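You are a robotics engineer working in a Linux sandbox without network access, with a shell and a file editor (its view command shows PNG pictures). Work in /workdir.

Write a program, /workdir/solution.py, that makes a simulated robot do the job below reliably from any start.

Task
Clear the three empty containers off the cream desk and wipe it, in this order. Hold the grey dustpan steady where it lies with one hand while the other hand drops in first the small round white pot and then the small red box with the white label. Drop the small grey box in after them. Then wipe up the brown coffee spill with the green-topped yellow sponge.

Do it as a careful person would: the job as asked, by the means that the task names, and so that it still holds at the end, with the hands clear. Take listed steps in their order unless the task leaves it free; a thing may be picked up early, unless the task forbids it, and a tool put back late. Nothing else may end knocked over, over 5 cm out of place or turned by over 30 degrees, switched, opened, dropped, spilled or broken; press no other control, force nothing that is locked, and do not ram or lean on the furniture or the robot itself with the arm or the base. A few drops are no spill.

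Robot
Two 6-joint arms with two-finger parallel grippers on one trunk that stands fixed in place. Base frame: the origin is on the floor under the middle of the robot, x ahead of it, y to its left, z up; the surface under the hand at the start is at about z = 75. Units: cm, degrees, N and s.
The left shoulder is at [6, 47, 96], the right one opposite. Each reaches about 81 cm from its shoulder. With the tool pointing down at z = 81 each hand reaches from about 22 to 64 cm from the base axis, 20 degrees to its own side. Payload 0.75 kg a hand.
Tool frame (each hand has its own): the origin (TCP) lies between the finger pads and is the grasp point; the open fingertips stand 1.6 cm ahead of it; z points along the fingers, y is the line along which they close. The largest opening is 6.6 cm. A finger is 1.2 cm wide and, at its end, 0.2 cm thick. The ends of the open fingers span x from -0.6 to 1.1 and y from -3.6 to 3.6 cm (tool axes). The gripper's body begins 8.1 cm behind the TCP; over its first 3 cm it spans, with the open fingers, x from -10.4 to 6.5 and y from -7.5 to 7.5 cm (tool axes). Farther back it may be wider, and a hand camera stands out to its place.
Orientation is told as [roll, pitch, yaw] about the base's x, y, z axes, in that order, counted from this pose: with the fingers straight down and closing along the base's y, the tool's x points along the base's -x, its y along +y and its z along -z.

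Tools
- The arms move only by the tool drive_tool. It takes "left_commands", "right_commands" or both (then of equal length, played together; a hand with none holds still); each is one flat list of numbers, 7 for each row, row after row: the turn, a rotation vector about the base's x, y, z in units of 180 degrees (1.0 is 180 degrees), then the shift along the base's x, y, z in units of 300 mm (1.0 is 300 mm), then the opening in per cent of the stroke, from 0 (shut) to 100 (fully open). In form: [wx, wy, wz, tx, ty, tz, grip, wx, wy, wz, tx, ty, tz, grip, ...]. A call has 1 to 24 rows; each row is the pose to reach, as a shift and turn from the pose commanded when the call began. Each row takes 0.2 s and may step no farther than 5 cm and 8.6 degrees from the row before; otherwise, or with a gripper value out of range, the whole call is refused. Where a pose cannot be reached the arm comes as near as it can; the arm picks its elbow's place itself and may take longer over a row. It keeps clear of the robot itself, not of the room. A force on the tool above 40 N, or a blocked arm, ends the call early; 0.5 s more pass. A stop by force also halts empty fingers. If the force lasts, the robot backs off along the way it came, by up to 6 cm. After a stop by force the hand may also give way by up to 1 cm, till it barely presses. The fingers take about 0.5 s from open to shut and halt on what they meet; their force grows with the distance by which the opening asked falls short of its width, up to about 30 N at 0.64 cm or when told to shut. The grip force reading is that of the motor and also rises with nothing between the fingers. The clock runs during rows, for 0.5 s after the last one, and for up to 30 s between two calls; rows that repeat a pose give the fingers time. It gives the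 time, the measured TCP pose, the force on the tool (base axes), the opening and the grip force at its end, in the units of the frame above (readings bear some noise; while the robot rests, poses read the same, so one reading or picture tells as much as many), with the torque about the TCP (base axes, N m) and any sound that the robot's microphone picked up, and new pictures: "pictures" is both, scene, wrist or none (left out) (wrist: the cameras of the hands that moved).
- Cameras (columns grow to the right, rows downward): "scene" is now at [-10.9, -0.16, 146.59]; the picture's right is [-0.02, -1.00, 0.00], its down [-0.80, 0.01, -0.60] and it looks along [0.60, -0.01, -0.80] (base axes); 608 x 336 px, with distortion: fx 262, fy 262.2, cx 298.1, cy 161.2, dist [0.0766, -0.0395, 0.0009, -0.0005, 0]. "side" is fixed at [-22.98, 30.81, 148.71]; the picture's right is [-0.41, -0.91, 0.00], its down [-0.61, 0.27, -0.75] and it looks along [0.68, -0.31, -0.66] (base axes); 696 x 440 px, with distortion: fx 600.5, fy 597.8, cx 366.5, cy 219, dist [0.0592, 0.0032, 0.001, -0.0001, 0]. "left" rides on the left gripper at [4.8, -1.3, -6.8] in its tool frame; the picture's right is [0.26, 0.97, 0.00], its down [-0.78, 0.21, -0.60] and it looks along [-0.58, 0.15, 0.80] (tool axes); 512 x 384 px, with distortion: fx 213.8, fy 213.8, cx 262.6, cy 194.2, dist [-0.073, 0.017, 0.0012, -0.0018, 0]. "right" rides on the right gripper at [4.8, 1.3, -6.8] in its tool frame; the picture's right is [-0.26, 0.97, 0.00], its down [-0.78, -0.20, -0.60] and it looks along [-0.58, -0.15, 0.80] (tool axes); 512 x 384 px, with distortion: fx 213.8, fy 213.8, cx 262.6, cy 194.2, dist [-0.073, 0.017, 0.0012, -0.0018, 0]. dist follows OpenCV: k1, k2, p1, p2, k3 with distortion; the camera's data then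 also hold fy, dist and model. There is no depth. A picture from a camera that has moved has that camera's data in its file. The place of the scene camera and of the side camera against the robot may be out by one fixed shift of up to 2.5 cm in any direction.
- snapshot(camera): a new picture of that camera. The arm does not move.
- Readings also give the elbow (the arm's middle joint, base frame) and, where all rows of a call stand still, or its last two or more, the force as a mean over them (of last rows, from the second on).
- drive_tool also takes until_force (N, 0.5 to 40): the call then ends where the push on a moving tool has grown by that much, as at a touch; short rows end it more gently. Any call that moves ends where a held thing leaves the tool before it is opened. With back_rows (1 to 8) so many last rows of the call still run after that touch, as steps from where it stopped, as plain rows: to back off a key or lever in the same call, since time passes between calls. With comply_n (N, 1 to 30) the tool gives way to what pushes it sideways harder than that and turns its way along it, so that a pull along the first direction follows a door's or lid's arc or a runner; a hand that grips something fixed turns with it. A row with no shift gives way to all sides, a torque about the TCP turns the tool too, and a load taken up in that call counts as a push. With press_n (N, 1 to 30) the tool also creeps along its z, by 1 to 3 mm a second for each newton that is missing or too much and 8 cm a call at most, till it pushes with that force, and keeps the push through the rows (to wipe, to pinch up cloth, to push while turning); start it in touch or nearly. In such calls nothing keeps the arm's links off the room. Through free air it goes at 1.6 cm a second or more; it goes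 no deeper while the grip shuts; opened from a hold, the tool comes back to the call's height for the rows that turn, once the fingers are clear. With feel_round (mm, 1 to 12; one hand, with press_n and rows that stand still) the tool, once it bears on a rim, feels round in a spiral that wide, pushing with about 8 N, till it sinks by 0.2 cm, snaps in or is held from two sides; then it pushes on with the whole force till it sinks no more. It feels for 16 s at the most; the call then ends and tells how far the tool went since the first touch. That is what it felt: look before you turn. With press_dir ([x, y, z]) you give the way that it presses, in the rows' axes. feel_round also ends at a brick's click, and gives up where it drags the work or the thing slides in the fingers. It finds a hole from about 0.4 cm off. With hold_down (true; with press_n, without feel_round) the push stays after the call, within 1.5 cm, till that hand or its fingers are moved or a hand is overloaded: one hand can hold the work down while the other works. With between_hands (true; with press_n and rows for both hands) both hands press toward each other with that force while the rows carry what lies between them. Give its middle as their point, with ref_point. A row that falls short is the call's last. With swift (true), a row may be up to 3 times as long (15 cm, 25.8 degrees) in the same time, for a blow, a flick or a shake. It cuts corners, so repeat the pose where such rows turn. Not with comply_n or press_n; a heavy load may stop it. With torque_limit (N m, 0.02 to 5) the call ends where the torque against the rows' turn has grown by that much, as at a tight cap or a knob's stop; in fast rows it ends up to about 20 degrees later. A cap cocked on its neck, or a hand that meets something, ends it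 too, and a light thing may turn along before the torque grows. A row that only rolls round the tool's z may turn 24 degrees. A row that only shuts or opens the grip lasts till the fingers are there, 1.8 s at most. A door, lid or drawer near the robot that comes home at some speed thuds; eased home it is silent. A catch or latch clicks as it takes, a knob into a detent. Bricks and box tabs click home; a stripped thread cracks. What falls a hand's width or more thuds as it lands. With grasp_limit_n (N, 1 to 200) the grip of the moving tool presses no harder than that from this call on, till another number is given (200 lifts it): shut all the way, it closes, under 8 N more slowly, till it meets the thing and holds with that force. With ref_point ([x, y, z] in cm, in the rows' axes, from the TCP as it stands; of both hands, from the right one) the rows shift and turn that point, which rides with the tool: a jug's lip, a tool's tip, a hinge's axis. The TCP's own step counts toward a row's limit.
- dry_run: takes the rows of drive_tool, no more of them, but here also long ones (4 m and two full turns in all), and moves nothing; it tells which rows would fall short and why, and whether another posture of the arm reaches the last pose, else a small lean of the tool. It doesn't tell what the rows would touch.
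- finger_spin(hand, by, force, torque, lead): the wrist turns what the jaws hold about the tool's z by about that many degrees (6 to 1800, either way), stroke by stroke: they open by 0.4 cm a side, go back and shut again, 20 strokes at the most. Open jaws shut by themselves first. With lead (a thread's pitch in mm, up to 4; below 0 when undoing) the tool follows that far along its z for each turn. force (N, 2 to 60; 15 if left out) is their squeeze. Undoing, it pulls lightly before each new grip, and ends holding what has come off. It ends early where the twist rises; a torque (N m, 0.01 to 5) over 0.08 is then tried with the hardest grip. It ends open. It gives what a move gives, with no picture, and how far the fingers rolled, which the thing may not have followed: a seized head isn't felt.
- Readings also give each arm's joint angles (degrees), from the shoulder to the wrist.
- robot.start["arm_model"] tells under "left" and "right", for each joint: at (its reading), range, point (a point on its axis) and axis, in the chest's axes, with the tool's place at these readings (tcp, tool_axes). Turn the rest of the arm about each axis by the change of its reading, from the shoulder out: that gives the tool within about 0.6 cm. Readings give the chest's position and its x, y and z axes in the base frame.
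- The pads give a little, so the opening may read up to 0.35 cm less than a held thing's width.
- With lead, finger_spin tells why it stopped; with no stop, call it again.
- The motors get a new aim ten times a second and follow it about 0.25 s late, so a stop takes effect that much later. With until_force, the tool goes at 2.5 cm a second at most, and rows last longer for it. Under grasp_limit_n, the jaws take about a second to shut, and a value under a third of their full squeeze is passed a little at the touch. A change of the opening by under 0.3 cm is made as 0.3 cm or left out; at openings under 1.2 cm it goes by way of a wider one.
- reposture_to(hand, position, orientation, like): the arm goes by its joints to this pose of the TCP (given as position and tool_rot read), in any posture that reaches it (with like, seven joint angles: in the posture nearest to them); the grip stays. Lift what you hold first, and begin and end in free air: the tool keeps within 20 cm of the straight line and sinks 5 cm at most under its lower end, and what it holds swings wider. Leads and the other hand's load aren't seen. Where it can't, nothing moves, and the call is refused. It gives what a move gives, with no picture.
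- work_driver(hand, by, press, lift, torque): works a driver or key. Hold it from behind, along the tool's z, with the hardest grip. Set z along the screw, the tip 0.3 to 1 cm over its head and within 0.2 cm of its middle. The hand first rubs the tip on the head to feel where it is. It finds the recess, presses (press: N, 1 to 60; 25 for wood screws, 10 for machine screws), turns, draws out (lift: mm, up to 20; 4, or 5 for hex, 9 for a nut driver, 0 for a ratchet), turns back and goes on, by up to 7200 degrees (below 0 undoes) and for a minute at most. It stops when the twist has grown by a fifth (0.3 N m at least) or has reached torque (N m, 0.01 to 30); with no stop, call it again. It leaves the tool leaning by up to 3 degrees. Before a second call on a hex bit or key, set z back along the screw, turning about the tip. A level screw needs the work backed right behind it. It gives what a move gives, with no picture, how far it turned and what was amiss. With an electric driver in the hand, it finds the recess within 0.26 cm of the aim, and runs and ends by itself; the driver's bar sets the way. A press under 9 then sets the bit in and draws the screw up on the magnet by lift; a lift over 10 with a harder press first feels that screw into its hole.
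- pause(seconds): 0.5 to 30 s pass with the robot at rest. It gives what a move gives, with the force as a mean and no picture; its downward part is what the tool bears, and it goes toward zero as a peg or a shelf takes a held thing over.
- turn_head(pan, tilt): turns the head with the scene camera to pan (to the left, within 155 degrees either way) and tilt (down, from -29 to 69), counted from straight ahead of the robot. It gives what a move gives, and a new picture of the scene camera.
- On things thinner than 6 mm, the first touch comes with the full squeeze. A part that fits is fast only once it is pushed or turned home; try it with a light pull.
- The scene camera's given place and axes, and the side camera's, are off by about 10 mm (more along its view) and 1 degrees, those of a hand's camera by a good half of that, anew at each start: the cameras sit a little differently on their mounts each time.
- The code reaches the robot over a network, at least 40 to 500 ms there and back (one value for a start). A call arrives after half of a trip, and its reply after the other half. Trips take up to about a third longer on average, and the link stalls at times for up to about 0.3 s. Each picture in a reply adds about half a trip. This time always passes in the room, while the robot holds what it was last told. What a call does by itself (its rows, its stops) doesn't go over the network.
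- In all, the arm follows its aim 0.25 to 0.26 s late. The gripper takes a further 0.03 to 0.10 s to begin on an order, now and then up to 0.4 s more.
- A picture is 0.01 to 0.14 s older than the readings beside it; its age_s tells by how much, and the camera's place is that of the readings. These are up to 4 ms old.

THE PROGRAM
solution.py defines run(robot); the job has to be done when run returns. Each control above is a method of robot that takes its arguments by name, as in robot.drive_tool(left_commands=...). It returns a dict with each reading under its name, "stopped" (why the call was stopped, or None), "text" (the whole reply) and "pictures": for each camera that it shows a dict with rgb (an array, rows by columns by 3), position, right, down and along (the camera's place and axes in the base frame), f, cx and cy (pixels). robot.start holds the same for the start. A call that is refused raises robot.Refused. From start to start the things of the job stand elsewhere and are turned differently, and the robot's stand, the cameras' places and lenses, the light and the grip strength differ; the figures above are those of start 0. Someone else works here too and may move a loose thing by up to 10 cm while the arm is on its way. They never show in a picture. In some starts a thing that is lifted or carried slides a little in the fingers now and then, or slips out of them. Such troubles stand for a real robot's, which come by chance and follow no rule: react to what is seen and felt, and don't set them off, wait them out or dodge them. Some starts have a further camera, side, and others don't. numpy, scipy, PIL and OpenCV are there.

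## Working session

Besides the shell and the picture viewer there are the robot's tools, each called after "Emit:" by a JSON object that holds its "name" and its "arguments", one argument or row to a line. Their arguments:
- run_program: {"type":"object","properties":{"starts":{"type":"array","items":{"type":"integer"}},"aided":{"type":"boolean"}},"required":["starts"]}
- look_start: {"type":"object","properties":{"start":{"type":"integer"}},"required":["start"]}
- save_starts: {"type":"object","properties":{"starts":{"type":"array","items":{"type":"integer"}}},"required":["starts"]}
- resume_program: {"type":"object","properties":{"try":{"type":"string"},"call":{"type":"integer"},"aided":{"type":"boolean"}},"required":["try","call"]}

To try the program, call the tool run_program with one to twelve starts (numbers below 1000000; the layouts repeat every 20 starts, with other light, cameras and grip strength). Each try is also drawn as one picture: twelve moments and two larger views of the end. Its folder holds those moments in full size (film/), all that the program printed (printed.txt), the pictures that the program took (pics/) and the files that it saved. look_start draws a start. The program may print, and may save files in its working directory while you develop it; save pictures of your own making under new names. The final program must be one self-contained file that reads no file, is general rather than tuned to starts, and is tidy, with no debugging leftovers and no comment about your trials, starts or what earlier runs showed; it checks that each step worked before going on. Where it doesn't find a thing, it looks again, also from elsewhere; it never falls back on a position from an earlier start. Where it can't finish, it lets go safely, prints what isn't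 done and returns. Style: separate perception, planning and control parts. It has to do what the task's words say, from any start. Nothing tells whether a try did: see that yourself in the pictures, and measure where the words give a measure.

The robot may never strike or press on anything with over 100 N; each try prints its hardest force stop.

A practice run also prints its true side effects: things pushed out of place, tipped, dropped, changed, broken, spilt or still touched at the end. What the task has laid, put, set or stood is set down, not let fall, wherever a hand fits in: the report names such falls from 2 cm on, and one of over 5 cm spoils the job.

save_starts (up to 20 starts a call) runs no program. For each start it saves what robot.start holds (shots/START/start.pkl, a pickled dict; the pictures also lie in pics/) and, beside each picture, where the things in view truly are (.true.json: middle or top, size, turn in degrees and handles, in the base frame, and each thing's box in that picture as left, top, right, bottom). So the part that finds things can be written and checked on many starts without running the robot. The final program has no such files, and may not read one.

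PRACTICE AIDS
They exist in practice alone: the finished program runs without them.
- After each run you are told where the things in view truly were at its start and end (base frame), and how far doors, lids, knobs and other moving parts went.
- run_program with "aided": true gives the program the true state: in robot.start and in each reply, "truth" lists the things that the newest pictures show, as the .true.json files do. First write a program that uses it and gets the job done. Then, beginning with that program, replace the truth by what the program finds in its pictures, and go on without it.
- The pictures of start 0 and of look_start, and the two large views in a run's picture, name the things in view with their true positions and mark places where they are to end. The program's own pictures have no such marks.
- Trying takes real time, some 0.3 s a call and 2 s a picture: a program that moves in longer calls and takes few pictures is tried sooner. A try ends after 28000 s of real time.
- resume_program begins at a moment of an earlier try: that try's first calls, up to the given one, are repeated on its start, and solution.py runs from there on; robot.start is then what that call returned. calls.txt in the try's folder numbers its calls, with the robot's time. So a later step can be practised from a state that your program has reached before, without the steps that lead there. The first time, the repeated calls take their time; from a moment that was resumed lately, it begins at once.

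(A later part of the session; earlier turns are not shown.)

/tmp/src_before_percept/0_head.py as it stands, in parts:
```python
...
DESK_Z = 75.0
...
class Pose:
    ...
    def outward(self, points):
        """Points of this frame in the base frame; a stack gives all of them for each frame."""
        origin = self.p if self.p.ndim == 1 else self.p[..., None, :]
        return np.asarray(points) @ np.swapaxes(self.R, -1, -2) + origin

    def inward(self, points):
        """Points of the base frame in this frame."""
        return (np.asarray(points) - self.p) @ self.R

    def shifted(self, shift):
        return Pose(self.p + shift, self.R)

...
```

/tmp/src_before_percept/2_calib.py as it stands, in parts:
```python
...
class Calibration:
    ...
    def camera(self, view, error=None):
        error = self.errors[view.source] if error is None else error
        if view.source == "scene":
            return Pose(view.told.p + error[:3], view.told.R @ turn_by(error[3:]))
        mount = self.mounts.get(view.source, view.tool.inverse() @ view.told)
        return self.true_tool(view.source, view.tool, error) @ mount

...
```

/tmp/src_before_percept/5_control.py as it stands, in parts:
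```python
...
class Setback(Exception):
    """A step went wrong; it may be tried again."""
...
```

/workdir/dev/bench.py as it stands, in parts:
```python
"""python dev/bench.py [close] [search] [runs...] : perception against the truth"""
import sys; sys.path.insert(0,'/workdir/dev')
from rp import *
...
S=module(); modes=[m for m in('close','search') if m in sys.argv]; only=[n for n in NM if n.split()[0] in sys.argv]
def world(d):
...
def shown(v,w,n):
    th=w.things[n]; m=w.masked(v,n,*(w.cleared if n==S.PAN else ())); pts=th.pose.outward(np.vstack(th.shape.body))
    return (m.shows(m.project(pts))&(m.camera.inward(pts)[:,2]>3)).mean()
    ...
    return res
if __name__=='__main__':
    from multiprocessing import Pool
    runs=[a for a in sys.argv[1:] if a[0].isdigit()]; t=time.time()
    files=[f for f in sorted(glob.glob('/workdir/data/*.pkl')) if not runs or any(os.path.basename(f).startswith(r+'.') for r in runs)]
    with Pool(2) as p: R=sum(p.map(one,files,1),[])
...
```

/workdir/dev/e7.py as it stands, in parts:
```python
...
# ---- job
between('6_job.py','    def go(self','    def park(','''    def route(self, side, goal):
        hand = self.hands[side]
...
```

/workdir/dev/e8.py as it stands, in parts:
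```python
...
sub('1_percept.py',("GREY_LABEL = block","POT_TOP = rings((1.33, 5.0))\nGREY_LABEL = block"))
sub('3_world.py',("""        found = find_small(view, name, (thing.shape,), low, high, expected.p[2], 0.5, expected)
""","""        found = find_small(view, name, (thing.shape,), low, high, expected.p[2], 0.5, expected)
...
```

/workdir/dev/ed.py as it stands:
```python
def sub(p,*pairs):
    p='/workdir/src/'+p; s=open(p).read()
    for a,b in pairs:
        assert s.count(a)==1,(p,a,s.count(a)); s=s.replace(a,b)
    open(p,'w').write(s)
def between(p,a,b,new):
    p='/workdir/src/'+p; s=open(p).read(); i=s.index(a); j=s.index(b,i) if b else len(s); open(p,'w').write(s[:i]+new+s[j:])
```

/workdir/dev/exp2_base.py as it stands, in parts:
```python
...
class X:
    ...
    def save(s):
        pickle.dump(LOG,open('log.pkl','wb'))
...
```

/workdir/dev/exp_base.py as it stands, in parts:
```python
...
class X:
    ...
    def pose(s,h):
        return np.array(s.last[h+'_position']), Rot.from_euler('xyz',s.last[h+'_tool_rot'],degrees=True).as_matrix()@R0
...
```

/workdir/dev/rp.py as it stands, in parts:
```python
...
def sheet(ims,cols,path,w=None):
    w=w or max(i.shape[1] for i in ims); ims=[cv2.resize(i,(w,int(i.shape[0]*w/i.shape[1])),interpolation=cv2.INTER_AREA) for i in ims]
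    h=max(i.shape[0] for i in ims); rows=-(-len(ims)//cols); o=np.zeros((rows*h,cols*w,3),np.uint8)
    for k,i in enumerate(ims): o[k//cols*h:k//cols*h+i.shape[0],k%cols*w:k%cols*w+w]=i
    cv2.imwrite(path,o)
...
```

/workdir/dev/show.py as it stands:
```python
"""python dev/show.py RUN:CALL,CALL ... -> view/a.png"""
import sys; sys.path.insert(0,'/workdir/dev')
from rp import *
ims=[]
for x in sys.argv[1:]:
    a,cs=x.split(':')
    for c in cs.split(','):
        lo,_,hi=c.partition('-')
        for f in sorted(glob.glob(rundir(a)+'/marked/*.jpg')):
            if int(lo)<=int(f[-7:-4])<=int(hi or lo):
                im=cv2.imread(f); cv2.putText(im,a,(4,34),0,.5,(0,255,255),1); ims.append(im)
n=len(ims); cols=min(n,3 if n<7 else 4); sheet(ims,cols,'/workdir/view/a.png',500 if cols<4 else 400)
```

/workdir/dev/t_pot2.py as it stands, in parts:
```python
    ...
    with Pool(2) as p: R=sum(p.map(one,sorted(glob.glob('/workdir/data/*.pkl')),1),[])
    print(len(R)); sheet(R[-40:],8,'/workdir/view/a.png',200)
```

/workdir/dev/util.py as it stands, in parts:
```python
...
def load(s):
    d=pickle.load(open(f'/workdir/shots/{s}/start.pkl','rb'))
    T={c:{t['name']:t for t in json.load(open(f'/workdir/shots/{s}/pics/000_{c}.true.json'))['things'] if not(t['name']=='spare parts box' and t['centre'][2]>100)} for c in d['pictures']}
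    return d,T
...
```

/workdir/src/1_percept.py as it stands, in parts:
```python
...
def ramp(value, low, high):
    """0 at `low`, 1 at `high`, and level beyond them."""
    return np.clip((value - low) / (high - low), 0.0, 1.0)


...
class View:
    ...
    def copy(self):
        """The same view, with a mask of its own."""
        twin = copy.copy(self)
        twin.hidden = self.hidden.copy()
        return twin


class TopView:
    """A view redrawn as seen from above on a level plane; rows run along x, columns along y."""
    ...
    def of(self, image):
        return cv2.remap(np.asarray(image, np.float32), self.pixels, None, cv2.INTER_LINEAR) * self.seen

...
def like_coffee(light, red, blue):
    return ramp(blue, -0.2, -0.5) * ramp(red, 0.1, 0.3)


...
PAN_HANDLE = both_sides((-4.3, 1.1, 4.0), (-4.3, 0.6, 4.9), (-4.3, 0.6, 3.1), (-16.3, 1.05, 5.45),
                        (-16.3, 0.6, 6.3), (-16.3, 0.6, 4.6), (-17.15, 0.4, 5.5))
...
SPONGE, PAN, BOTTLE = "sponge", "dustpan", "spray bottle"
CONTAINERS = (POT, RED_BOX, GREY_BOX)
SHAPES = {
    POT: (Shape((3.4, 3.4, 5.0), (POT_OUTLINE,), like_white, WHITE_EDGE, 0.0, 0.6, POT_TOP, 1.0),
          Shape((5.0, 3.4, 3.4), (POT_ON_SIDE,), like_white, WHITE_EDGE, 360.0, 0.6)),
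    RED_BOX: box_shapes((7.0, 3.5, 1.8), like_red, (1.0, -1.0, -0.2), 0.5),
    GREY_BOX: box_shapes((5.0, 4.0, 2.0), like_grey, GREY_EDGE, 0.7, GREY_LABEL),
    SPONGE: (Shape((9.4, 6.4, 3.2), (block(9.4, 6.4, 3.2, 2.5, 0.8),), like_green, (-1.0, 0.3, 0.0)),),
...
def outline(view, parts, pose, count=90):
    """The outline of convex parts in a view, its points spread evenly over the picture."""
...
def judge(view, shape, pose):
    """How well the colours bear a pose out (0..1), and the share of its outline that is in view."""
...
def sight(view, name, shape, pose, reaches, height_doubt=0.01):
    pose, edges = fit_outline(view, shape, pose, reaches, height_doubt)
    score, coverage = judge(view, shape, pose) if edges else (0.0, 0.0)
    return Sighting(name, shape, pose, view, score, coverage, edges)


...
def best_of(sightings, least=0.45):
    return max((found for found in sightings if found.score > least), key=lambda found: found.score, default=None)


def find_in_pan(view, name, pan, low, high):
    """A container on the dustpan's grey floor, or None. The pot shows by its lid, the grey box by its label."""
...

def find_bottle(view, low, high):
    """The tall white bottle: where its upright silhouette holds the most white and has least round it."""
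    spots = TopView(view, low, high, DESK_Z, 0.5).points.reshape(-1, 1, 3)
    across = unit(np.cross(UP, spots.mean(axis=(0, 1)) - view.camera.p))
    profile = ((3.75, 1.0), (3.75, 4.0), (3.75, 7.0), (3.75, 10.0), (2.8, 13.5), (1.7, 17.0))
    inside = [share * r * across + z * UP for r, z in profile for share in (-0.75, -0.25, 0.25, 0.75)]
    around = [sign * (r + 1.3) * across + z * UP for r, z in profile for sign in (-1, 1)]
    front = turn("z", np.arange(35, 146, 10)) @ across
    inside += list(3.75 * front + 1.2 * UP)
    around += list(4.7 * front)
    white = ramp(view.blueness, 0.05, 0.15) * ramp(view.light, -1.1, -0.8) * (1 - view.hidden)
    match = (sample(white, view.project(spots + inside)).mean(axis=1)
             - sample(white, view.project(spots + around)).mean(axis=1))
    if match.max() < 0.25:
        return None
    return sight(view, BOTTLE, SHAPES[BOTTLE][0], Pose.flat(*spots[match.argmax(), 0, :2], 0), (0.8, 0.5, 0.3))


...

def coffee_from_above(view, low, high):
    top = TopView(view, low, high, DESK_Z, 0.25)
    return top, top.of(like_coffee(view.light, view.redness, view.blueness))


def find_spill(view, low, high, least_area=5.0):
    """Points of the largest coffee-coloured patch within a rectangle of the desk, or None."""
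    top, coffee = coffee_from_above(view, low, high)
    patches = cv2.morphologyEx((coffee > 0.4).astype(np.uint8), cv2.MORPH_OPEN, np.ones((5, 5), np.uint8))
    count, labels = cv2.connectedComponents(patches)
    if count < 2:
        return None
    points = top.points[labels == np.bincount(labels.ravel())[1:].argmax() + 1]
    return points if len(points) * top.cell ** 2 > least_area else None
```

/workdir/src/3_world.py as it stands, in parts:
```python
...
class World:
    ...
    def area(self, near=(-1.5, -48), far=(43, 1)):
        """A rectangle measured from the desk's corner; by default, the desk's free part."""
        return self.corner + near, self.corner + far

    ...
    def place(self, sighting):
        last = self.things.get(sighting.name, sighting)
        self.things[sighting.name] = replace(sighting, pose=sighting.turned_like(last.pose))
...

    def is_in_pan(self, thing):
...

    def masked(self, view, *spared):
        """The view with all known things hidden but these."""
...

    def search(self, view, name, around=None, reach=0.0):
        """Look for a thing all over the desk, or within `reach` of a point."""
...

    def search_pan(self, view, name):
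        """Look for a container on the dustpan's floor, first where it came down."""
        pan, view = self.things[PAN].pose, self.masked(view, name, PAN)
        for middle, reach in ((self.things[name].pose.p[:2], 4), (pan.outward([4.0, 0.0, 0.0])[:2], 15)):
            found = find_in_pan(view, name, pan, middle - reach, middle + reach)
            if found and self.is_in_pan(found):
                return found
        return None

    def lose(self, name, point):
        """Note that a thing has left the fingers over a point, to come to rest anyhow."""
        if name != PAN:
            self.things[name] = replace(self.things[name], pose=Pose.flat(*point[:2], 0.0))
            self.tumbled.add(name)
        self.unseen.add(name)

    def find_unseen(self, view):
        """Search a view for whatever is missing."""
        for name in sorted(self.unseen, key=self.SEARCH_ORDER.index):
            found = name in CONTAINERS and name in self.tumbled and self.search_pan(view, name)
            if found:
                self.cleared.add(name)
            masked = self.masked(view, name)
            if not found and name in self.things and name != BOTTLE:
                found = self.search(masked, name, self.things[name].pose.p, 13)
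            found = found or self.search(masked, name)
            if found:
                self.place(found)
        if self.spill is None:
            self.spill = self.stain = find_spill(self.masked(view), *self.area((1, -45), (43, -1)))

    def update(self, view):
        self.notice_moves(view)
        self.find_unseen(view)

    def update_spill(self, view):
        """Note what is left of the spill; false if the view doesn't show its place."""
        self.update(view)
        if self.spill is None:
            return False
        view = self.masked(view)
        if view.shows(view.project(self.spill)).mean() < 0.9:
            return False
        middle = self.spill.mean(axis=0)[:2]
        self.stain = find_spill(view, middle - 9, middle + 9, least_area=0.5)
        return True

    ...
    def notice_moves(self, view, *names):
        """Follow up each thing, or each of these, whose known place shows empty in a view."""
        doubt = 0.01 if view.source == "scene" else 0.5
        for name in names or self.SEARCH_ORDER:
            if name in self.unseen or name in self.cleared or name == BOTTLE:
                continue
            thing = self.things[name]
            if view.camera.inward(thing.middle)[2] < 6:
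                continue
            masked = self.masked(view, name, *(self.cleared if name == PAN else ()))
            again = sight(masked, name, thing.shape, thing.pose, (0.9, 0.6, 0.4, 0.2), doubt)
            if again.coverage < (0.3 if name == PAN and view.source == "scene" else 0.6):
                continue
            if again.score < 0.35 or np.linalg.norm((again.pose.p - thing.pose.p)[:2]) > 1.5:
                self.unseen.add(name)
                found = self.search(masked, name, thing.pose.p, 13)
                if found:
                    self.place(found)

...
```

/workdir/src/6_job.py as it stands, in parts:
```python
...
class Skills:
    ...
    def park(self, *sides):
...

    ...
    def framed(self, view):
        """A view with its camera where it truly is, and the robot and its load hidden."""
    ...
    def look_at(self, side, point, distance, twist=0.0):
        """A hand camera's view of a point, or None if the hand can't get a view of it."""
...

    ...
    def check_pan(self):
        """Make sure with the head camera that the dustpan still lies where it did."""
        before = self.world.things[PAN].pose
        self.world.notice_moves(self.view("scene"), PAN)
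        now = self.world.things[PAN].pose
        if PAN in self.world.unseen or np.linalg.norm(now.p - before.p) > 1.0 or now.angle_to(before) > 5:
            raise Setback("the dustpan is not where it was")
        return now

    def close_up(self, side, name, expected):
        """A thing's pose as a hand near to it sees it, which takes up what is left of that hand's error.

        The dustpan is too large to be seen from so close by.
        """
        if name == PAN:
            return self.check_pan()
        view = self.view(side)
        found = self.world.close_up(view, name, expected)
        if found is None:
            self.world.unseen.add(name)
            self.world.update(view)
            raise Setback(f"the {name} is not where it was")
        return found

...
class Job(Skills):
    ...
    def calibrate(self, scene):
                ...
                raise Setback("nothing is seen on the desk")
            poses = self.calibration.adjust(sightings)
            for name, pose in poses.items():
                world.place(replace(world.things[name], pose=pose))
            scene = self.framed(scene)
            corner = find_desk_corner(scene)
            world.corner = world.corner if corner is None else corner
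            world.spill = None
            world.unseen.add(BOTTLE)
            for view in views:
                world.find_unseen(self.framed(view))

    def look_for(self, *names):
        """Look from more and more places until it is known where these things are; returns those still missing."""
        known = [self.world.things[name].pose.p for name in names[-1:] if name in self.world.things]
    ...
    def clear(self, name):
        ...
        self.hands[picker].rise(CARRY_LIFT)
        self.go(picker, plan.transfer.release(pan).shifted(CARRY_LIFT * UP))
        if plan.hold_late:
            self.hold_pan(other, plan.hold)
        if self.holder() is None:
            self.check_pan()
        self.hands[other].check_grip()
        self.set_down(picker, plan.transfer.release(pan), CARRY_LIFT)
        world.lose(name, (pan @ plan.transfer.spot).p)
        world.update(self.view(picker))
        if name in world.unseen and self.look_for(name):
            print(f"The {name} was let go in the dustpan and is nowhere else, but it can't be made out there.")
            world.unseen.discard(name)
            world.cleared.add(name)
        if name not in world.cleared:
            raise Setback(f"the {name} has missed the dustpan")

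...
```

View /workdir/view/bad.png

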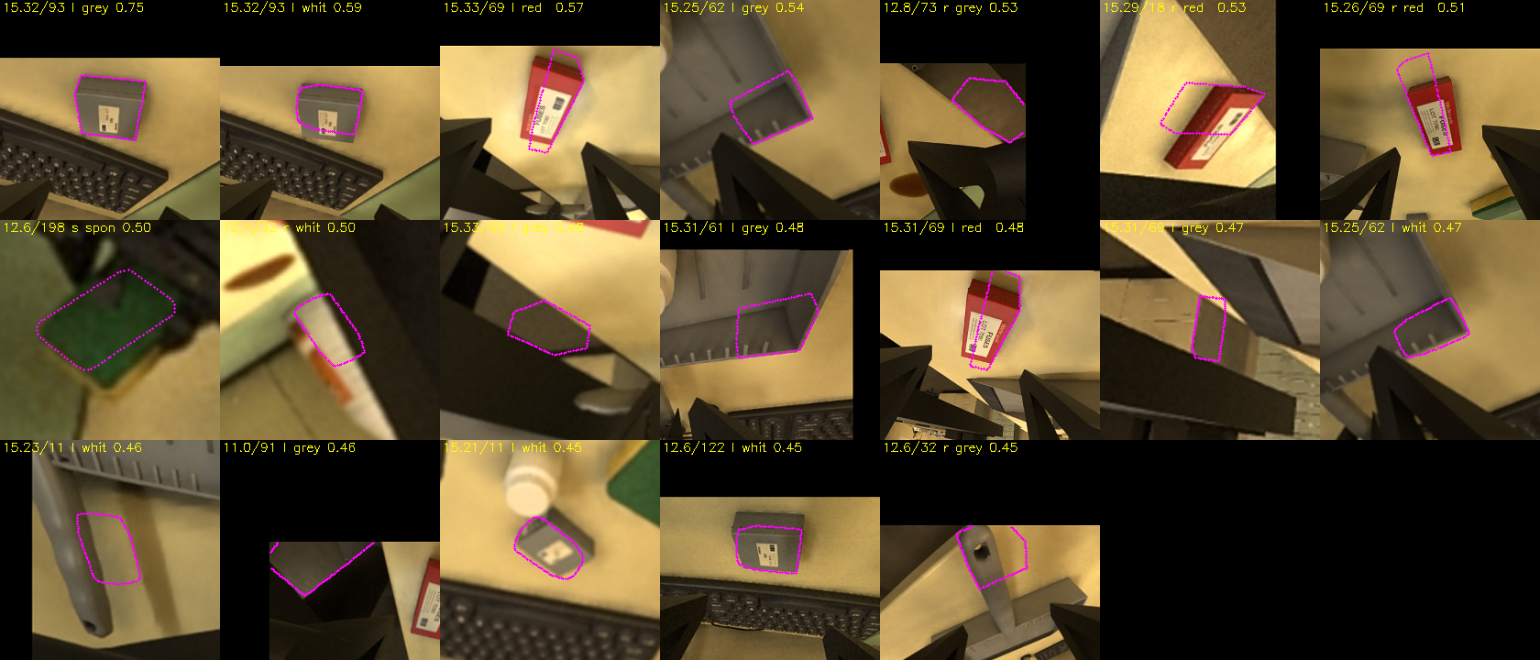

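```bash
cd /workdir && export OMP_NUM_THREADS=1 OPENBLAS_NUM_THREADS=1 && cat dev/rp.py | head -80 && cat > dev/t_handle.py <<'EOF'
import sys; sys.path.insert(0,'/workdir/dev')
from bench import *
ims=[]
for f in sorted(glob.glob('/workdir/data/*.pkl')):
    for d in pickle.load(open(f,'rb')):
        if d['corner'] is None or d['source']=='scene': continue
        v,w=world(d)
        if S.PAN not in w.things: continue
        th=w.things[S.PAN]; aim=th.pose.outward([-11,0,5]); loc=v.camera.inward(aim)
        if np.linalg.norm(loc)<22 and loc[2]>0.8*np.linalg.norm(loc):
            im=d['pic']['rgb'][:,:,::-1].copy()
            for q in S.outline(v,(S.PAN_HANDLE,),th.pose).pixels: cv2.circle(im,tuple(q.astype(int).tolist()),2,(255,0,255),-1)
            cv2.putText(im,f"{d['run']}/{d['call']} {np.linalg.norm(loc):.0f}",(2,22),0,.8,(0,255,255),2); ims.append(im)
print(len(ims)); sheet(ims[:16],4,'/workdir/view/a.png',380)
EOF
python dev/t_handle.py
```

```text
"""replay a run's log offline with the current (or the run's own) source"""
import sys,pickle,glob,time,os; sys.path.insert(0,'/workdir/dev')
import numpy as np, cv2
def source(run=None):
    if run: 
        s=open(run+'/solution.py').read(); return s.split('# ---- dev only ----')[0]
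    return ''.join(open(f).read() for f in sorted(glob.glob('/workdir/src/*.py')))
def module(run=None):
    import types; m=types.ModuleType('sol'); sys.modules['sol']=m; src=source(run)
    open('/tmp/sol_%d.py'%os.getpid(),'w').write(src); exec(compile(src,'/tmp/sol_%d.py'%os.getpid(),'exec'),m.__dict__); return m
class End(BaseException): pass
class Fake:
    class Refused(Exception): pass
    def __init__(s,L,strict=False): s.L=L; s.start=L[0][2]; s.i=0; s.strict=strict; s.truth={}; s.note(s.start); s.warned=False
    def note(s,r):
        for t in r.get('truth',[]):
            if t['centre'][2]<108 or t['name']!='spare parts box': s.truth[t['name']]=t
    def __getattr__(s,n):
        def f(**kw):
            s.i+=1
            if s.i>=len(s.L): raise End('log ends')
            m,k,r=s.L[s.i]
            if m!=n or set(k)!=set(kw) or k.get('camera')!=kw.get('camera'): raise End(f'diverged at {s.i}: {m} {list(k)} vs {n} {list(kw)}')
            if 'refused' in r: raise s.Refused(r['refused'])
            s.note(r); return r
        return f
def rundir(a):
    n,_,s=str(a).partition('.'); return glob.glob(f'/workdir/runs/{int(n):03d}_start{s or "*"}')[0]
def log(a): return pickle.load(open(rundir(a)+'/log.pkl','rb'))
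NM={'white pot':'tablet pot','red box':'spare parts box','grey box':'washer box','sponge':'sponge','dustpan':'dustpan','spray bottle':'alcohol spray bottle'}
def tpose(S,t):
    if 'size' in t:
        p=S.Pose.flat(*t['centre'][:2],t['yaw']+(90 if t['name']=='washer box' else 0))
        if t['name']=='dustpan': pass
        return p
    c=np.array(t['corners'])[:,:2]; e=max([c[1]-c[0],c[2]-c[1]],key=np.linalg.norm)
    return S.Pose.flat(*t['centre'][:2],S.heading(e))
def draw(S,im,view,shape,pose,f=1,col=(255,0,255)):
    try:
        for u in (S.outline(view,shape.parts,pose).pixels if hasattr(S,"Outline") else S.outline(view,shape,pose)[1]):
            if abs(u).max()<3000: cv2.circle(im,(int((u[0]+.5)*f),int((u[1]+.5)*f)),1,col,-1)
    except Exception as e: pass
def sheet(ims,cols,path,w=None):
    w=w or max(i.shape[1] for i in ims); ims=[cv2.resize(i,(w,int(i.shape[0]*w/i.shape[1])),interpolation=cv2.INTER_AREA) for i in ims]
    h=max(i.shape[0] for i in ims); rows=-(-len(ims)//cols); o=np.zeros((rows*h,cols*w,3),np.uint8)
    for k,i in enumerate(ims): o[k//cols*h:k//cols*h+i.shape[0],k%cols*w:k%cols*w+w]=i
    cv2.imwrite(path,o)
def instrument(S,fake,verbose=True):
    """keeps views with pictures; prints estimates against truth"""
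    VIEWS=[]; oi=S.View.__init__
    def init(s,pic,*a,**k):
        oi(s,pic,*a,**k); s.bgr=pic['rgb'][:,:,::-1].copy(); s.call=fake.i; VIEWS.append(s); s.marks=[]
    S.View.__init__=init
    def err(n,pose):
        t=fake.truth.get(NM[n])
        if t is None: return f'{n[:5]} {pose.p[0]:.1f},{pose.p[1]:.1f},{pose.p[2]-75:.1f},{pose.yaw:.0f}'
        q=tpose(S,t); e=pose.p-q.p; per=S.SHAPES[n][0].period
        return f'{n[:5]} e{e[0]:+.1f},{e[1]:+.1f},{e[2]:+.1f},{S.wrap(pose.yaw-q.yaw,per) if per else 0:+.0f}'
    os_=S.Calibration._solve
    def solve(s,sg):
        t=time.time(); p,m=os_(s,sg)
        if verbose:
            print(f'[{fake.i}] BA {time.time()-t:.1f}s',' | '.join(err(n,q) for n,q in p.items()))
            print('   ',' '.join(f'{x.view.call}{x.name[:2]}:{y:.2f}' for x,y in zip(sg,m)))
            for k,e in s.errors.items(): print('   ',k,' '.join(str(np.round(e[i:i+3]*(57.3 if i%6 else 1),1)) for i in range(0,len(e),3)))
        return p,m
    S.Calibration._solve=solve
    op=S.World.place
    def place(s,x):
        op(s,x)
        if verbose and x.view.call==fake.i: print(f'[{fake.i}] place {x.view.source} {err(x.name,x.pose)} s{x.score:.2f} c{x.coverage:.2f} {x.shape.size if x.shape is not S.SHAPES[x.name][0] else ""} {"IN PAN" if x.name in s.cleared else ""}')
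        x.view.marks.append((x.shape,x.pose,(0,255,0)))
    S.World.place=place
    oc=S.World.close_up
    def cu(s,view,n,exp):
        p=oc(s,view,n,exp)
        if verbose: print(f'[{fake.i}] close {view.source}',n,None if p is None else (err(n,p),'vs exp',np.round(p.p-exp.p,2),round(float(S.wrap(p.yaw-exp.yaw)),1)))
        view.marks.append((s.things[n].shape,exp,(0,160,255)))
        if p is not None: view.marks.append((s.things[n].shape,p,(255,0,255)))
        return p
17
```

View /workdir/view/a.png

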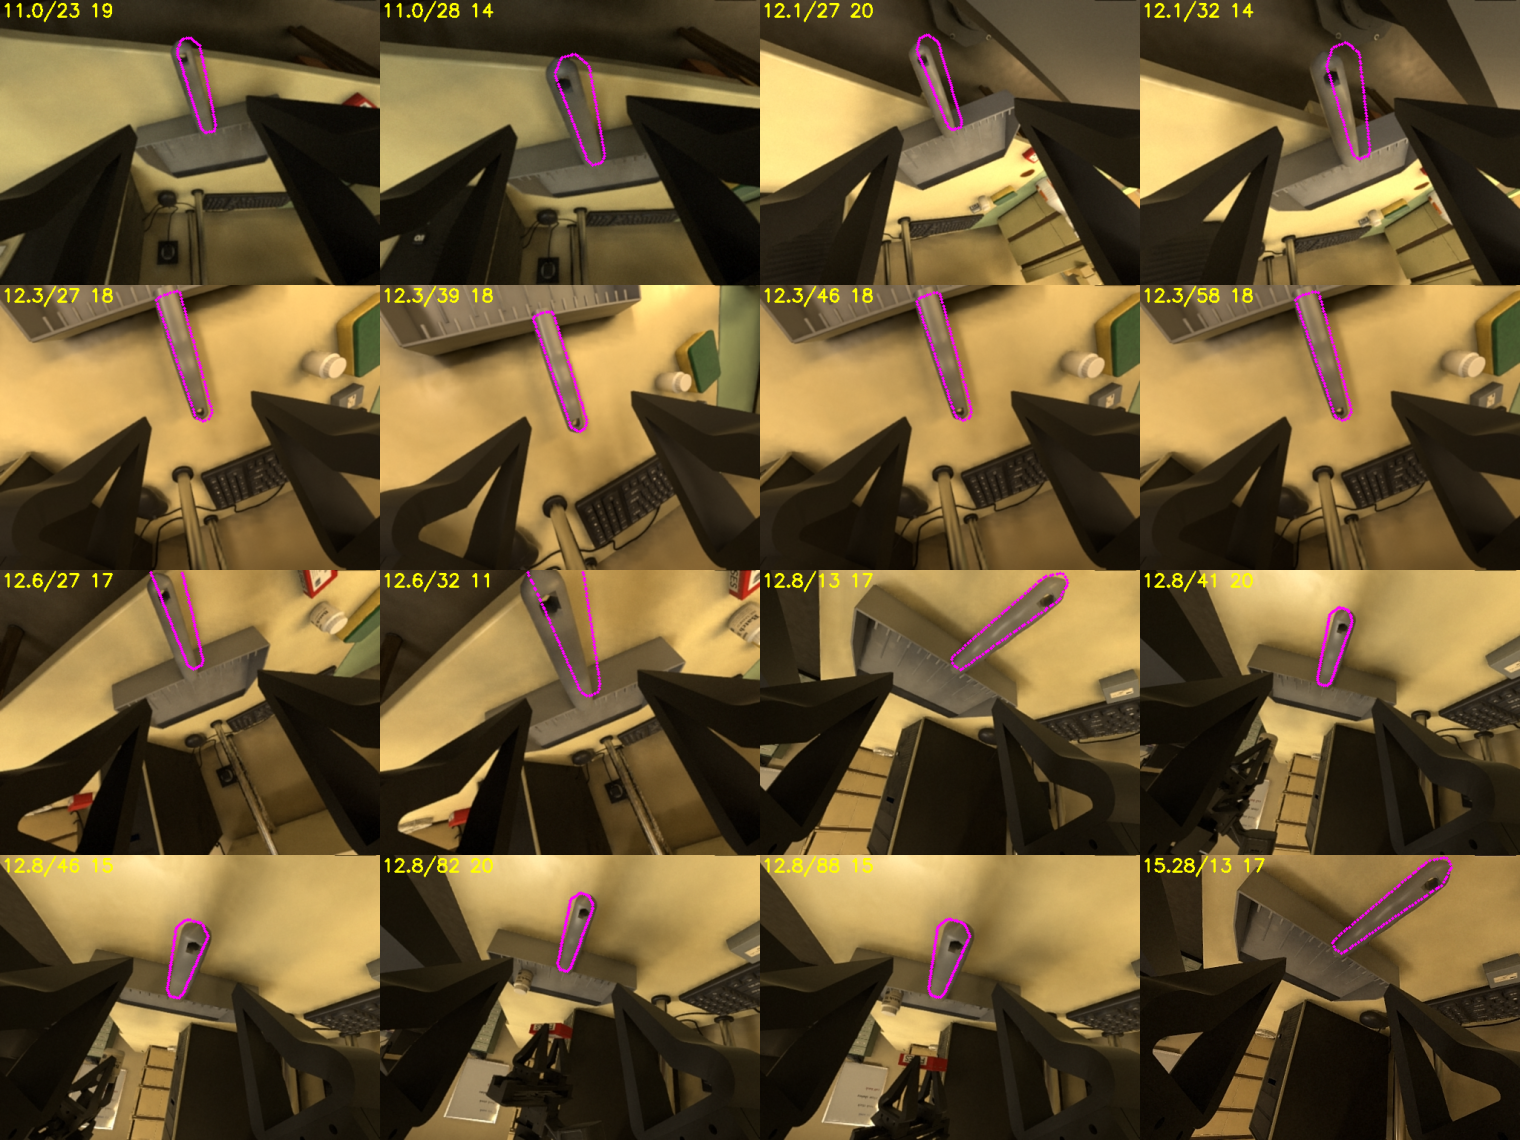

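```bash
cd /workdir && export OMP_NUM_THREADS=1 OPENBLAS_NUM_THREADS=1 && sed -n 226,247p src/1_percept.py; grep -n -i "dustp\|Setb" runs/015_start23/trace.txt | head -30
```

```text
    return 4.0 - 0.12 * (x - PAN_BACK)


POT, RED_BOX, GREY_BOX = "white pot", "red box", "grey box"
SPONGE, PAN, BOTTLE = "sponge", "dustpan", "spray bottle"
CONTAINERS = (POT, RED_BOX, GREY_BOX)
SHAPES = {
    POT: (Shape((3.4, 3.4, 5.0), (POT_OUTLINE,), like_white, WHITE_EDGE, 0.0, 0.6, POT_TOP, 1.0),
          Shape((5.0, 3.4, 3.4), (POT_ON_SIDE,), like_white, WHITE_EDGE, 360.0, 0.6)),
    RED_BOX: box_shapes((7.0, 3.5, 1.8), like_red, (1.0, -1.0, -0.2), 0.5),
    GREY_BOX: box_shapes((5.0, 4.0, 2.0), like_grey, GREY_EDGE, 0.7, GREY_LABEL),
    SPONGE: (Shape((9.4, 6.4, 3.2), (block(9.4, 6.4, 3.2, 2.5, 0.8),), like_green, (-1.0, 0.3, 0.0)),),
    BOTTLE: (Shape((7.5, 7.5, 11.0), (BOTTLE_OUTLINE,), like_white, WHITE_EDGE, 0.0, 0.6),),
    PAN: (Shape((34.3, 24.5, 6.4), (PAN_BODY, PAN_HANDLE), like_grey, GREY_EDGE, 360.0),),
}


@dataclass
class Sighting:
    """A thing found in one view, with the edge points that place it."""
    name: str
    shape: Shape
5:[5] place scene dustp e-4.2,+0.4,-0.0,+0 s0.74 c1.00  
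21:[23] BA 1.6s white e+0.2,-0.3,+0.0,+0 | grey  e+0.6,-0.2,+0.0,-2 | spong e+0.3,-0.1,+0.0,-1 | red b e+0.1,+0.1,+0.0,-1 | dustp e-0.1,-0.2,+0.0,-1
26:[23] BA 1.7s white e+0.1,-0.3,+0.0,+0 | grey  e+0.4,-0.3,+0.0,-1 | spong e+0.3,-0.1,+0.0,-1 | red b e+0.1,+0.1,+0.0,-0 | dustp e-0.1,-0.2,+0.0,-1
107:[106] place scene dustp e-3.7,+0.1,-0.0,-1 s0.66 c0.68  
108:Setback: the dustpan is not where it was.
118:[116] place scene dustp e-0.2,-0.2,+0.0,-1 s0.78 c1.00  
```

```bash
cd /workdir && export OMP_NUM_THREADS=1 OPENBLAS_NUM_THREADS=1 && sed -n 98,120p runs/015_start23/trace.txt; python dev/show.py 15.23:106-106 15.23:116-116
```

```text
 97 l n 1 t 163  63.9  20.1  81.6 lag -0.6  0.2 -0.7 F -23 12 3 op 6.59 g0 descend<take  
[98] close left grey box ('grey  e+0.2,-0.2,+0.1,-1', 'vs exp', array([-0.05,  0.04,  0.07]), 0.2)
 99 l n 1 t 165  64.1  20.3  79.9 lag -0.7  0.2 -0.6 F -22 11 4 op 6.59 g0 descend<take  
100 l n 1 t 166  64.4  20.3  78.6 lag -0.7  0.2 -0.7 F -23 13 4 op 6.59 g0 descend<take  
101 l n 1 t 167  64.7  20.4  77.5 lag -0.8  0.2 -0.7 F -24 13 5 op 6.59 g0 descend<take  
102 l n 1 t 168  64.9  20.3  77.3 lag -0.6  0.1 -0.6 F -25 15 4 op 6.59 g0 descend<take  
103 l n 3 t 170  65.0  20.3  77.3 lag -0.5  0.1 -0.6 F -17 10 5 op 4.89 g12 set_opening<grip  
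104 l n 6 t 172  64.8  20.4  85.1 lag -0.8  0.2 -3.5 F -4 1 -8 op 4.89 g11 rise<clear  
105 l n22 t 178  31.7 -11.9  87.0 lag -0.0  0.3 -1.0 F 7 -14 2 op 4.89 g11 go<clear  
[106] place scene dustp e-3.7,+0.1,-0.0,-1 s0.66 c0.68  
Setback: the dustpan is not where it was.
107 l n19 t 183  64.2  20.5  86.7 lag -0.6  0.1 -0.7 F -21 10 2 op 4.89 g12 go<put_back  
108 l n 2 t 184  65.0  20.3  83.0 lag -0.4  0.1 -0.2 F 2 -2 5 op 4.89 g12 descend<set_down  
109 l n 1 t 185  64.9  20.4  80.6 lag -0.3  0.1 -0.0 F 7 -4 5 op 4.89 g12 descend<set_down  
110 l n 1 t 186  64.8  20.4  79.1 lag -0.3  0.1 -0.1 F 2 -2 5 op 4.89 g11 descend<set_down  
111 l n 1 t 187  64.7  20.4  77.8 lag -0.4  0.1 -0.2 F -2 1 4 op 4.89 g11 descend<set_down  
112 l n 1 t 188  64.7  20.4  77.4 lag -0.5  0.2 -0.0 F -23 12 8 op 4.89 g12 descend<set_down  
113 l n 3 t 191  64.7  20.3  77.4 lag -0.5  0.1 -0.0 F -2 2 -0 op 6.48 g0 set_opening<let_go  
114 l n 6 t 193  64.5  20.6  85.3 lag -0.7  0.4 -3.4 F -4 4 -8 op 6.48 g0 rise<withdraw  
115 l n 3 t 195  64.6  20.6  85.5 lag -0.7  0.4 -3.2 F -3 2 -7 op 6.48 g0 set_opening<withdraw  
[116] place scene dustp e-0.2,-0.2,+0.0,-1 s0.78 c1.00  
117 l n 2 t 197  62.6  20.3  84.3 lag -0.5  0.4 -2.7 F 27 -14 -3 op 6.48 g0 go<take  
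[118] close left grey box ('grey  e+0.3,-0.1,+0.1,-1', 'vs exp', array([-0.45,  0.08,  0.12]), -0.1)
```

View /workdir/view/a.png

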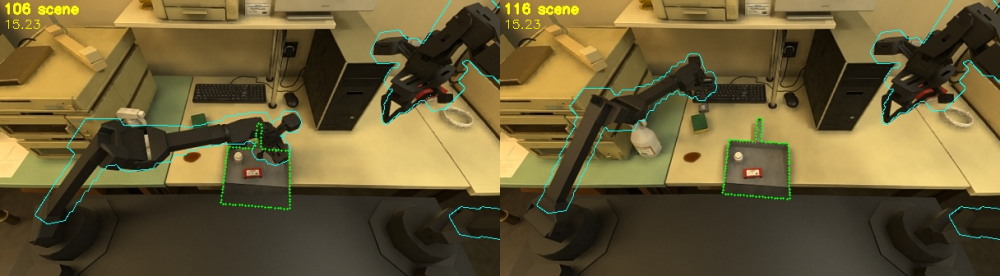

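```bash
cd /workdir && export OMP_NUM_THREADS=1 OPENBLAS_NUM_THREADS=1 && python - <<'EOF'
import sys; sys.path.insert(0,'dev')
from ed import *
sub('1_percept.py',
('''def find_bottle(view''','''def handle_offset(view, pan):
    """How far the dustpan's handle lies to the left of its expected place; 0 if it can't be made out."""
    handle, offsets = replace(SHAPES[PAN][0], parts=(PAN_HANDLE,)), np.arange(-2.0, 2.01, 0.1)
    scores = np.array([judge(view, handle, pan.shifted(offset * pan.R[:, 1]))[0] for offset in offsets])
    if scores.max() < 0.35:
        return 0.0
    return np.average(offsets, weights=ramp(scores / scores.max(), 0.9, 1.0))


def find_bottle(view'''),
('''def find_spill(view, low, high, least_area=5.0):
    """Points of the largest coffee-coloured patch within a rectangle of the desk, or None."""
    top, coffee = coffee_from_above(view, low, high)
    patches = cv2.morphologyEx((coffee > 0.4).astype(np.uint8), cv2.MORPH_OPEN, np.ones((5, 5), np.uint8))
''','''def find_spill(view, low, high, least_width=1.25, least_area=5.0):
    """Points of the largest coffee-coloured patch within a rectangle of the desk, or None."""
    top = TopView(view, low, high, DESK_Z, 0.25)
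    coffee = top.of(like_coffee(view.light, view.redness, view.blueness)) > 0.4
    brush = np.ones((round(least_width / top.cell),) * 2, np.uint8)
    patches = cv2.morphologyEx(coffee.astype(np.uint8), cv2.MORPH_OPEN, brush)
'''),
('''def coffee_from_above(view, low, high):
    top = TopView(view, low, high, DESK_Z, 0.25)
    return top, top.of(like_coffee(view.light, view.redness, view.blueness))


''',''))
sub('3_world.py',
('least_area=0.5)','least_width=0.75, least_area=0.3)'),
('''            again = sight(masked, name, thing.shape, thing.pose, (0.9, 0.6, 0.4, 0.2), doubt)
            if again.coverage < (0.3 if name == PAN and view.source == "scene" else 0.6):
                continue
''','''            again = sight(masked, name, thing.shape, thing.pose, (0.9, 0.6, 0.4, 0.2), doubt)
            if again.coverage < (0.3 if name == PAN and view.source == "scene" else 0.6):
                continue
            if judge(masked, thing.shape, thing.pose)[0] > max(0.85 * again.score, 0.45):
                continue
'''))
between('3_world.py','    def search_pan(self','    def lose(self','''    def search_pan(self, view, name):
        """Look for a container on the dustpan's floor, first where it came down; true if it lies there."""
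        pan, view = self.things[PAN].pose, self.masked(view, name, PAN)
        for middle, reach in ((self.things[name].pose.p[:2], 4), (pan.outward([4.0, 0.0, 0.0])[:2], 15)):
            found = find_in_pan(view, name, pan, middle - reach, middle + reach)
            if found and self.is_in_pan(found):
                self.place(found)
                self.cleared.add(name)
                return True
        return False

    def search_desk(self, view, name):
        """Look for a thing on the desk, first near its last place."""
        view = self.masked(view, name)
        near = name in self.things and name != BOTTLE and self.search(view, name, self.things[name].pose.p, 13)
        return near or self.search(view, name)

''')
between('3_world.py','    def find_unseen(self','    def update(self','''    def find_unseen(self, *views):
        """Search these views for whatever is missing."""
        for name in sorted(self.unseen, key=self.SEARCH_ORDER.index):
            dropped = name in CONTAINERS and name in self.tumbled
            if dropped and any(self.search_pan(view, name) for view in views):
                continue
            found = best_of(filter(None, (self.search_desk(view, name) for view in views)), 0.53 if dropped else -1)
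            if found:
                self.place(found)
        for view in views:
            if self.spill is None:
                self.spill = self.stain = find_spill(self.masked(view), *self.area((1, -45), (43, -1)))

''')
sub('6_job.py',
('''        """A thing's pose as a hand near to it sees it, which takes up what is left of that hand's error.

        The dustpan is too large to be seen from so close by.
        """
        if name == PAN:
            return self.check_pan()
        view = self.view(side)
''','''        """A thing's pose as a hand near to it sees it, which takes up what is left of that hand's error."""
        view = self.view(side)
        if name == PAN:
            self.check_pan()
            return expected.shifted(handle_offset(view, expected) * expected.R[:, 1])
'''),
('''            raise Setback("the dustpan is not where it was")
        return now
''','''            raise Setback("the dustpan is not where it was")
'''),
('''            world.unseen.add(BOTTLE)
            for view in views:
                world.find_unseen(self.framed(view))
''','''            world.unseen.add(BOTTLE)
            world.find_unseen(scene)
            confirmed = {sighting.name for sighting in sightings if sighting.view.source != "scene"}
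            world.unseen |= {*CONTAINERS, SPONGE} - confirmed
            world.find_unseen(*(self.framed(view) for view in views))
'''),
('''        world.lose(name, (pan @ plan.transfer.spot).p)
        world.update(self.view(picker))
        if name in world.unseen and self.look_for(name):
''','''        self.check_cleared(picker, name, (pan @ plan.transfer.spot).p)

    def views_into_pan(self, side, spot):
        yield self.view(side)
        yield from filter(None, [self.look_at(side, spot, 16)])
        self.park(side)
        yield self.view("scene")

    def check_cleared(self, side, name, spot):
        """Make sure that a container that was let go over a spot lies in the dustpan."""
        world = self.world
        world.lose(name, spot)
        if not any(world.search_pan(view, name) for view in self.views_into_pan(side, spot)) and self.look_for(name):
'''))
EOF
./build.sh; cat > dev/t_handle.py <<'EOF'
import sys; sys.path.insert(0,'/workdir/dev')
from bench import *
ims=[]
for f in sorted(glob.glob('/workdir/data/*.pkl')):
    for d in pickle.load(open(f,'rb')):
        if d['corner'] is None: continue
        v,w=world(d)
        if S.PAN not in w.things: continue
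        th=w.things[S.PAN]
        if d['source']=='scene':
            b=th.pose; w.notice_moves(v,S.PAN)
            if S.PAN in w.unseen or np.linalg.norm(w.things[S.PAN].pose.p-b.p)>1: print('moved?',d['run'],d['call'],w.things[S.PAN].pose.p-b.p,S.PAN in w.unseen)
            continue
        aim=th.pose.outward([-11,0,5]); loc=v.camera.inward(aim)
        if np.linalg.norm(loc)<22 and loc[2]>0.8*np.linalg.norm(loc):
            im=d['pic']['rgb'][:,:,::-1].copy(); os_=[k+S.handle_offset(v,th.pose.shifted(k*th.pose.R[:,1])) for k in (0,-.7,.7)]; o=os_[0]
            p=th.pose.shifted(o*th.pose.R[:,1])
            for q in S.outline(v,(S.PAN_HANDLE,),p).pixels: cv2.circle(im,tuple(q.astype(int).tolist()),2,(255,0,255),-1)
            cv2.putText(im,f"{d['run']}/{d['call']} {np.round(os_,1)} {S.judge(v,S.replace(th.shape,parts=(S.PAN_HANDLE,)),p)[0]:.2f}",(2,22),0,.7,(0,255,255),2); ims.append(im[:260])
print(len(ims)); sheet(ims[:16],4,'/workdir/view/a.png',330)
EOF
python dev/t_handle.py
```

```text
17
```

View /workdir/view/a.png

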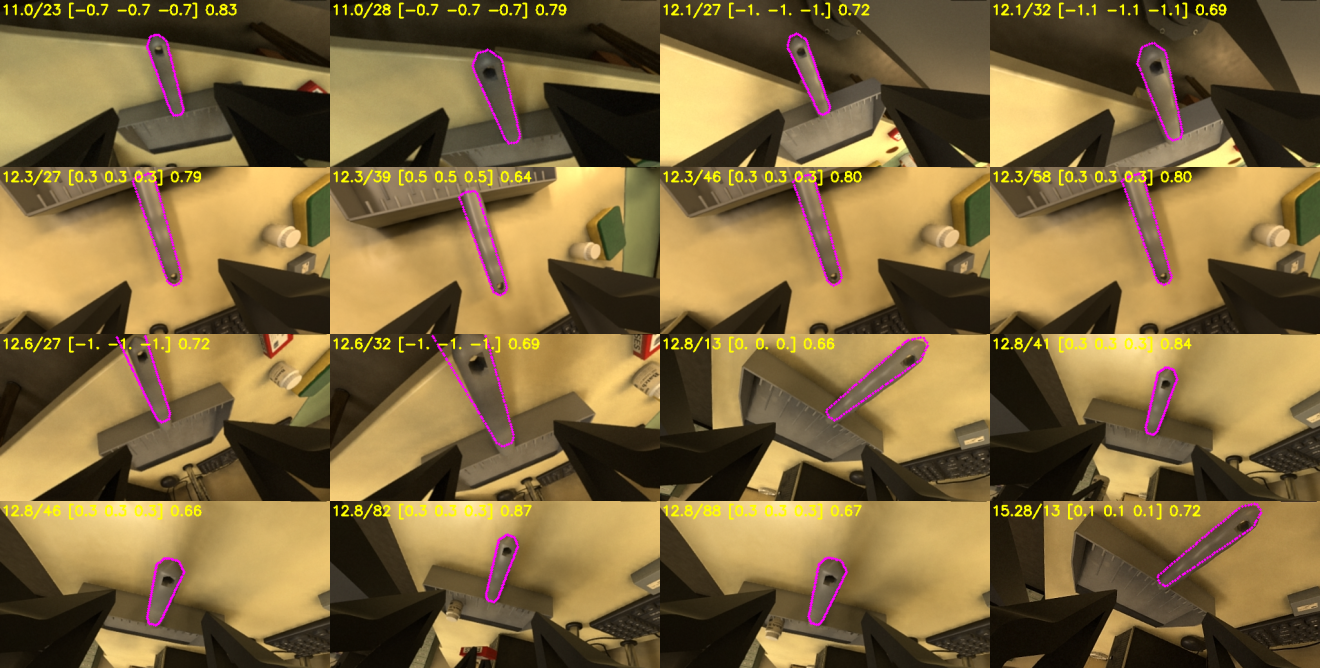

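```bash
cd /workdir && export OMP_NUM_THREADS=1 OPENBLAS_NUM_THREADS=1 && cat > dev/t_panmove.py <<'EOF'
import sys; sys.path.insert(0,'/workdir/dev')
from bench import *
def one(f):
    R=[]; rng=np.random.default_rng(1)
    for d in pickle.load(open(f,'rb')):
        if d['corner'] is None or d['source']!='scene': continue
        for dist in (2.5,4,8):
            v,w=world(d)
            if S.PAN not in w.things: continue
            th=w.things[S.PAN]; b=th.pose; a=rng.uniform(0,6.28); sh=shown(v,w,S.PAN)
            w.place(S.replace(th,pose=b.shifted([dist*np.cos(a),dist*np.sin(a),0])))
            w.notice_moves(v,S.PAN); e=np.linalg.norm(w.things[S.PAN].pose.p-b.p)
            R.append((dist,sh>0.8,'unseen' if S.PAN in w.unseen else 'ok' if e<1.2 else 'missed' if abs(e-dist)<.01 else 'wrong'))
    return R
if __name__=='__main__':
    from multiprocessing import Pool; from collections import Counter
    with Pool(2) as p: R=sum(p.map(one,sorted(glob.glob('/workdir/data/15*.pkl')),1),[])
    for k,n in sorted(Counter(R).items()): print(k,n)
EOF
python dev/t_panmove.py
```

```text
(2.5, np.False_, 'missed') 13
(2.5, np.False_, 'ok') 32
(2.5, np.False_, 'unseen') 1
(2.5, np.False_, 'wrong') 1
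(2.5, np.True_, 'missed') 14
(2.5, np.True_, 'ok') 79
(4, np.False_, 'missed') 10
(4, np.False_, 'ok') 33
(4, np.False_, 'unseen') 3
(4, np.False_, 'wrong') 1
(4, np.True_, 'missed') 29
(4, np.True_, 'ok') 64
(8, np.False_, 'missed') 5
(8, np.False_, 'ok') 36
(8, np.False_, 'unseen') 3
(8, np.False_, 'wrong') 3
(8, np.True_, 'missed') 9
(8, np.True_, 'ok') 81
(8, np.True_, 'unseen') 2
(8, np.True_, 'wrong') 1
```

```bash
cd /workdir && export OMP_NUM_THREADS=1 OPENBLAS_NUM_THREADS=1 && cat > dev/t_panmove2.py <<'EOF'
import sys; sys.path.insert(0,'/workdir/dev')
from bench import *
def one(f):
    R=[]; rng=np.random.default_rng(1)
    for d in pickle.load(open(f,'rb')):
        if d['corner'] is None or d['source']!='scene': continue
        for dist in (0,0.6,2.5,4,8):
            v,w=world(d)
            if S.PAN not in w.things: continue
            th=w.things[S.PAN]; b=th.pose; a=rng.uniform(0,6.28); sh=shown(v,w,S.PAN)
            w.place(S.replace(th,pose=b.shifted([dist*np.cos(a),dist*np.sin(a),0]))); k=w.things[S.PAN].pose
            m=w.masked(v,S.PAN,*w.cleared)
            st=S.sight(m,S.PAN,th.shape,k,(0.6,0.4,0.2)); fo=w.search(m,S.PAN,k.p,13)
            R.append((dist,sh,st.score,st.coverage,*((fo.score,fo.coverage,np.linalg.norm(fo.pose.p-b.p),np.linalg.norm(fo.pose.p-k.p)) if fo else (np.nan,)*4),float(d['run']),d['call']))
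    return R
if __name__=='__main__':
    from multiprocessing import Pool
    with Pool(2) as p: R=np.array(sum(p.map(one,sorted(glob.glob('/workdir/data/15*.pkl')),1),[]))
    np.save('/tmp/pm.npy',R); np.set_printoptions(precision=2,suppress=True,linewidth=170)
    for dist in (0,.6,2.5,4,8):
        X=R[R[:,0]==dist]; q=[0,3,15,50,85,97,100]
        print(dist,len(X),'none',np.isnan(X[:,4]).sum(),'wrong',(X[:,6]>1.3).sum(),'\n  stay',np.percentile(X[:,2],q),'\n  gain',np.nanpercentile(X[:,4]-X[:,2],q))
        if dist<1: print(X[X[:,6]>1.3])
EOF
python dev/t_panmove2.py
```

```text
0 140 none 3 wrong 2 
  stay [0.6  0.63 0.7  0.8  0.87 0.94 0.95] 
  gain [-0.01 -0.   -0.    0.    0.    0.01  0.01]
[[  0.     0.18   0.63   0.67   0.64   0.68   3.7    3.7   15.23 106.  ]
 [  0.     0.32   0.68   0.63   0.68   0.72   3.39   3.39  15.23 141.  ]]
0.6 140 none 3 wrong 2 
  stay [0.6  0.64 0.7  0.8  0.87 0.94 0.95] 
  gain [-0.02 -0.   -0.    0.    0.    0.01  0.02]
[[  0.6    0.18   0.63   0.66   0.64   0.68   3.69   4.27  15.23 106.  ]
 [  0.6    0.32   0.67   0.63   0.68   0.72   3.39   3.58  15.23 141.  ]]
2.5 140 none 3 wrong 2 
  stay [0.17 0.28 0.35 0.66 0.8  0.91 0.95] 
  gain [-0.08 -0.02  0.    0.11  0.44  0.49  0.52]
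4 140 none 3 wrong 2 
  stay [0.06 0.1  0.21 0.39 0.64 0.72 0.93] 
  gain [-0.08  0.    0.15  0.42  0.55  0.73  0.84]
8 140 none 3 wrong 3 
  stay [0.   0.   0.06 0.15 0.37 0.63 0.68] 
  gain [0.17 0.21 0.38 0.58 0.77 0.83 0.91]
```

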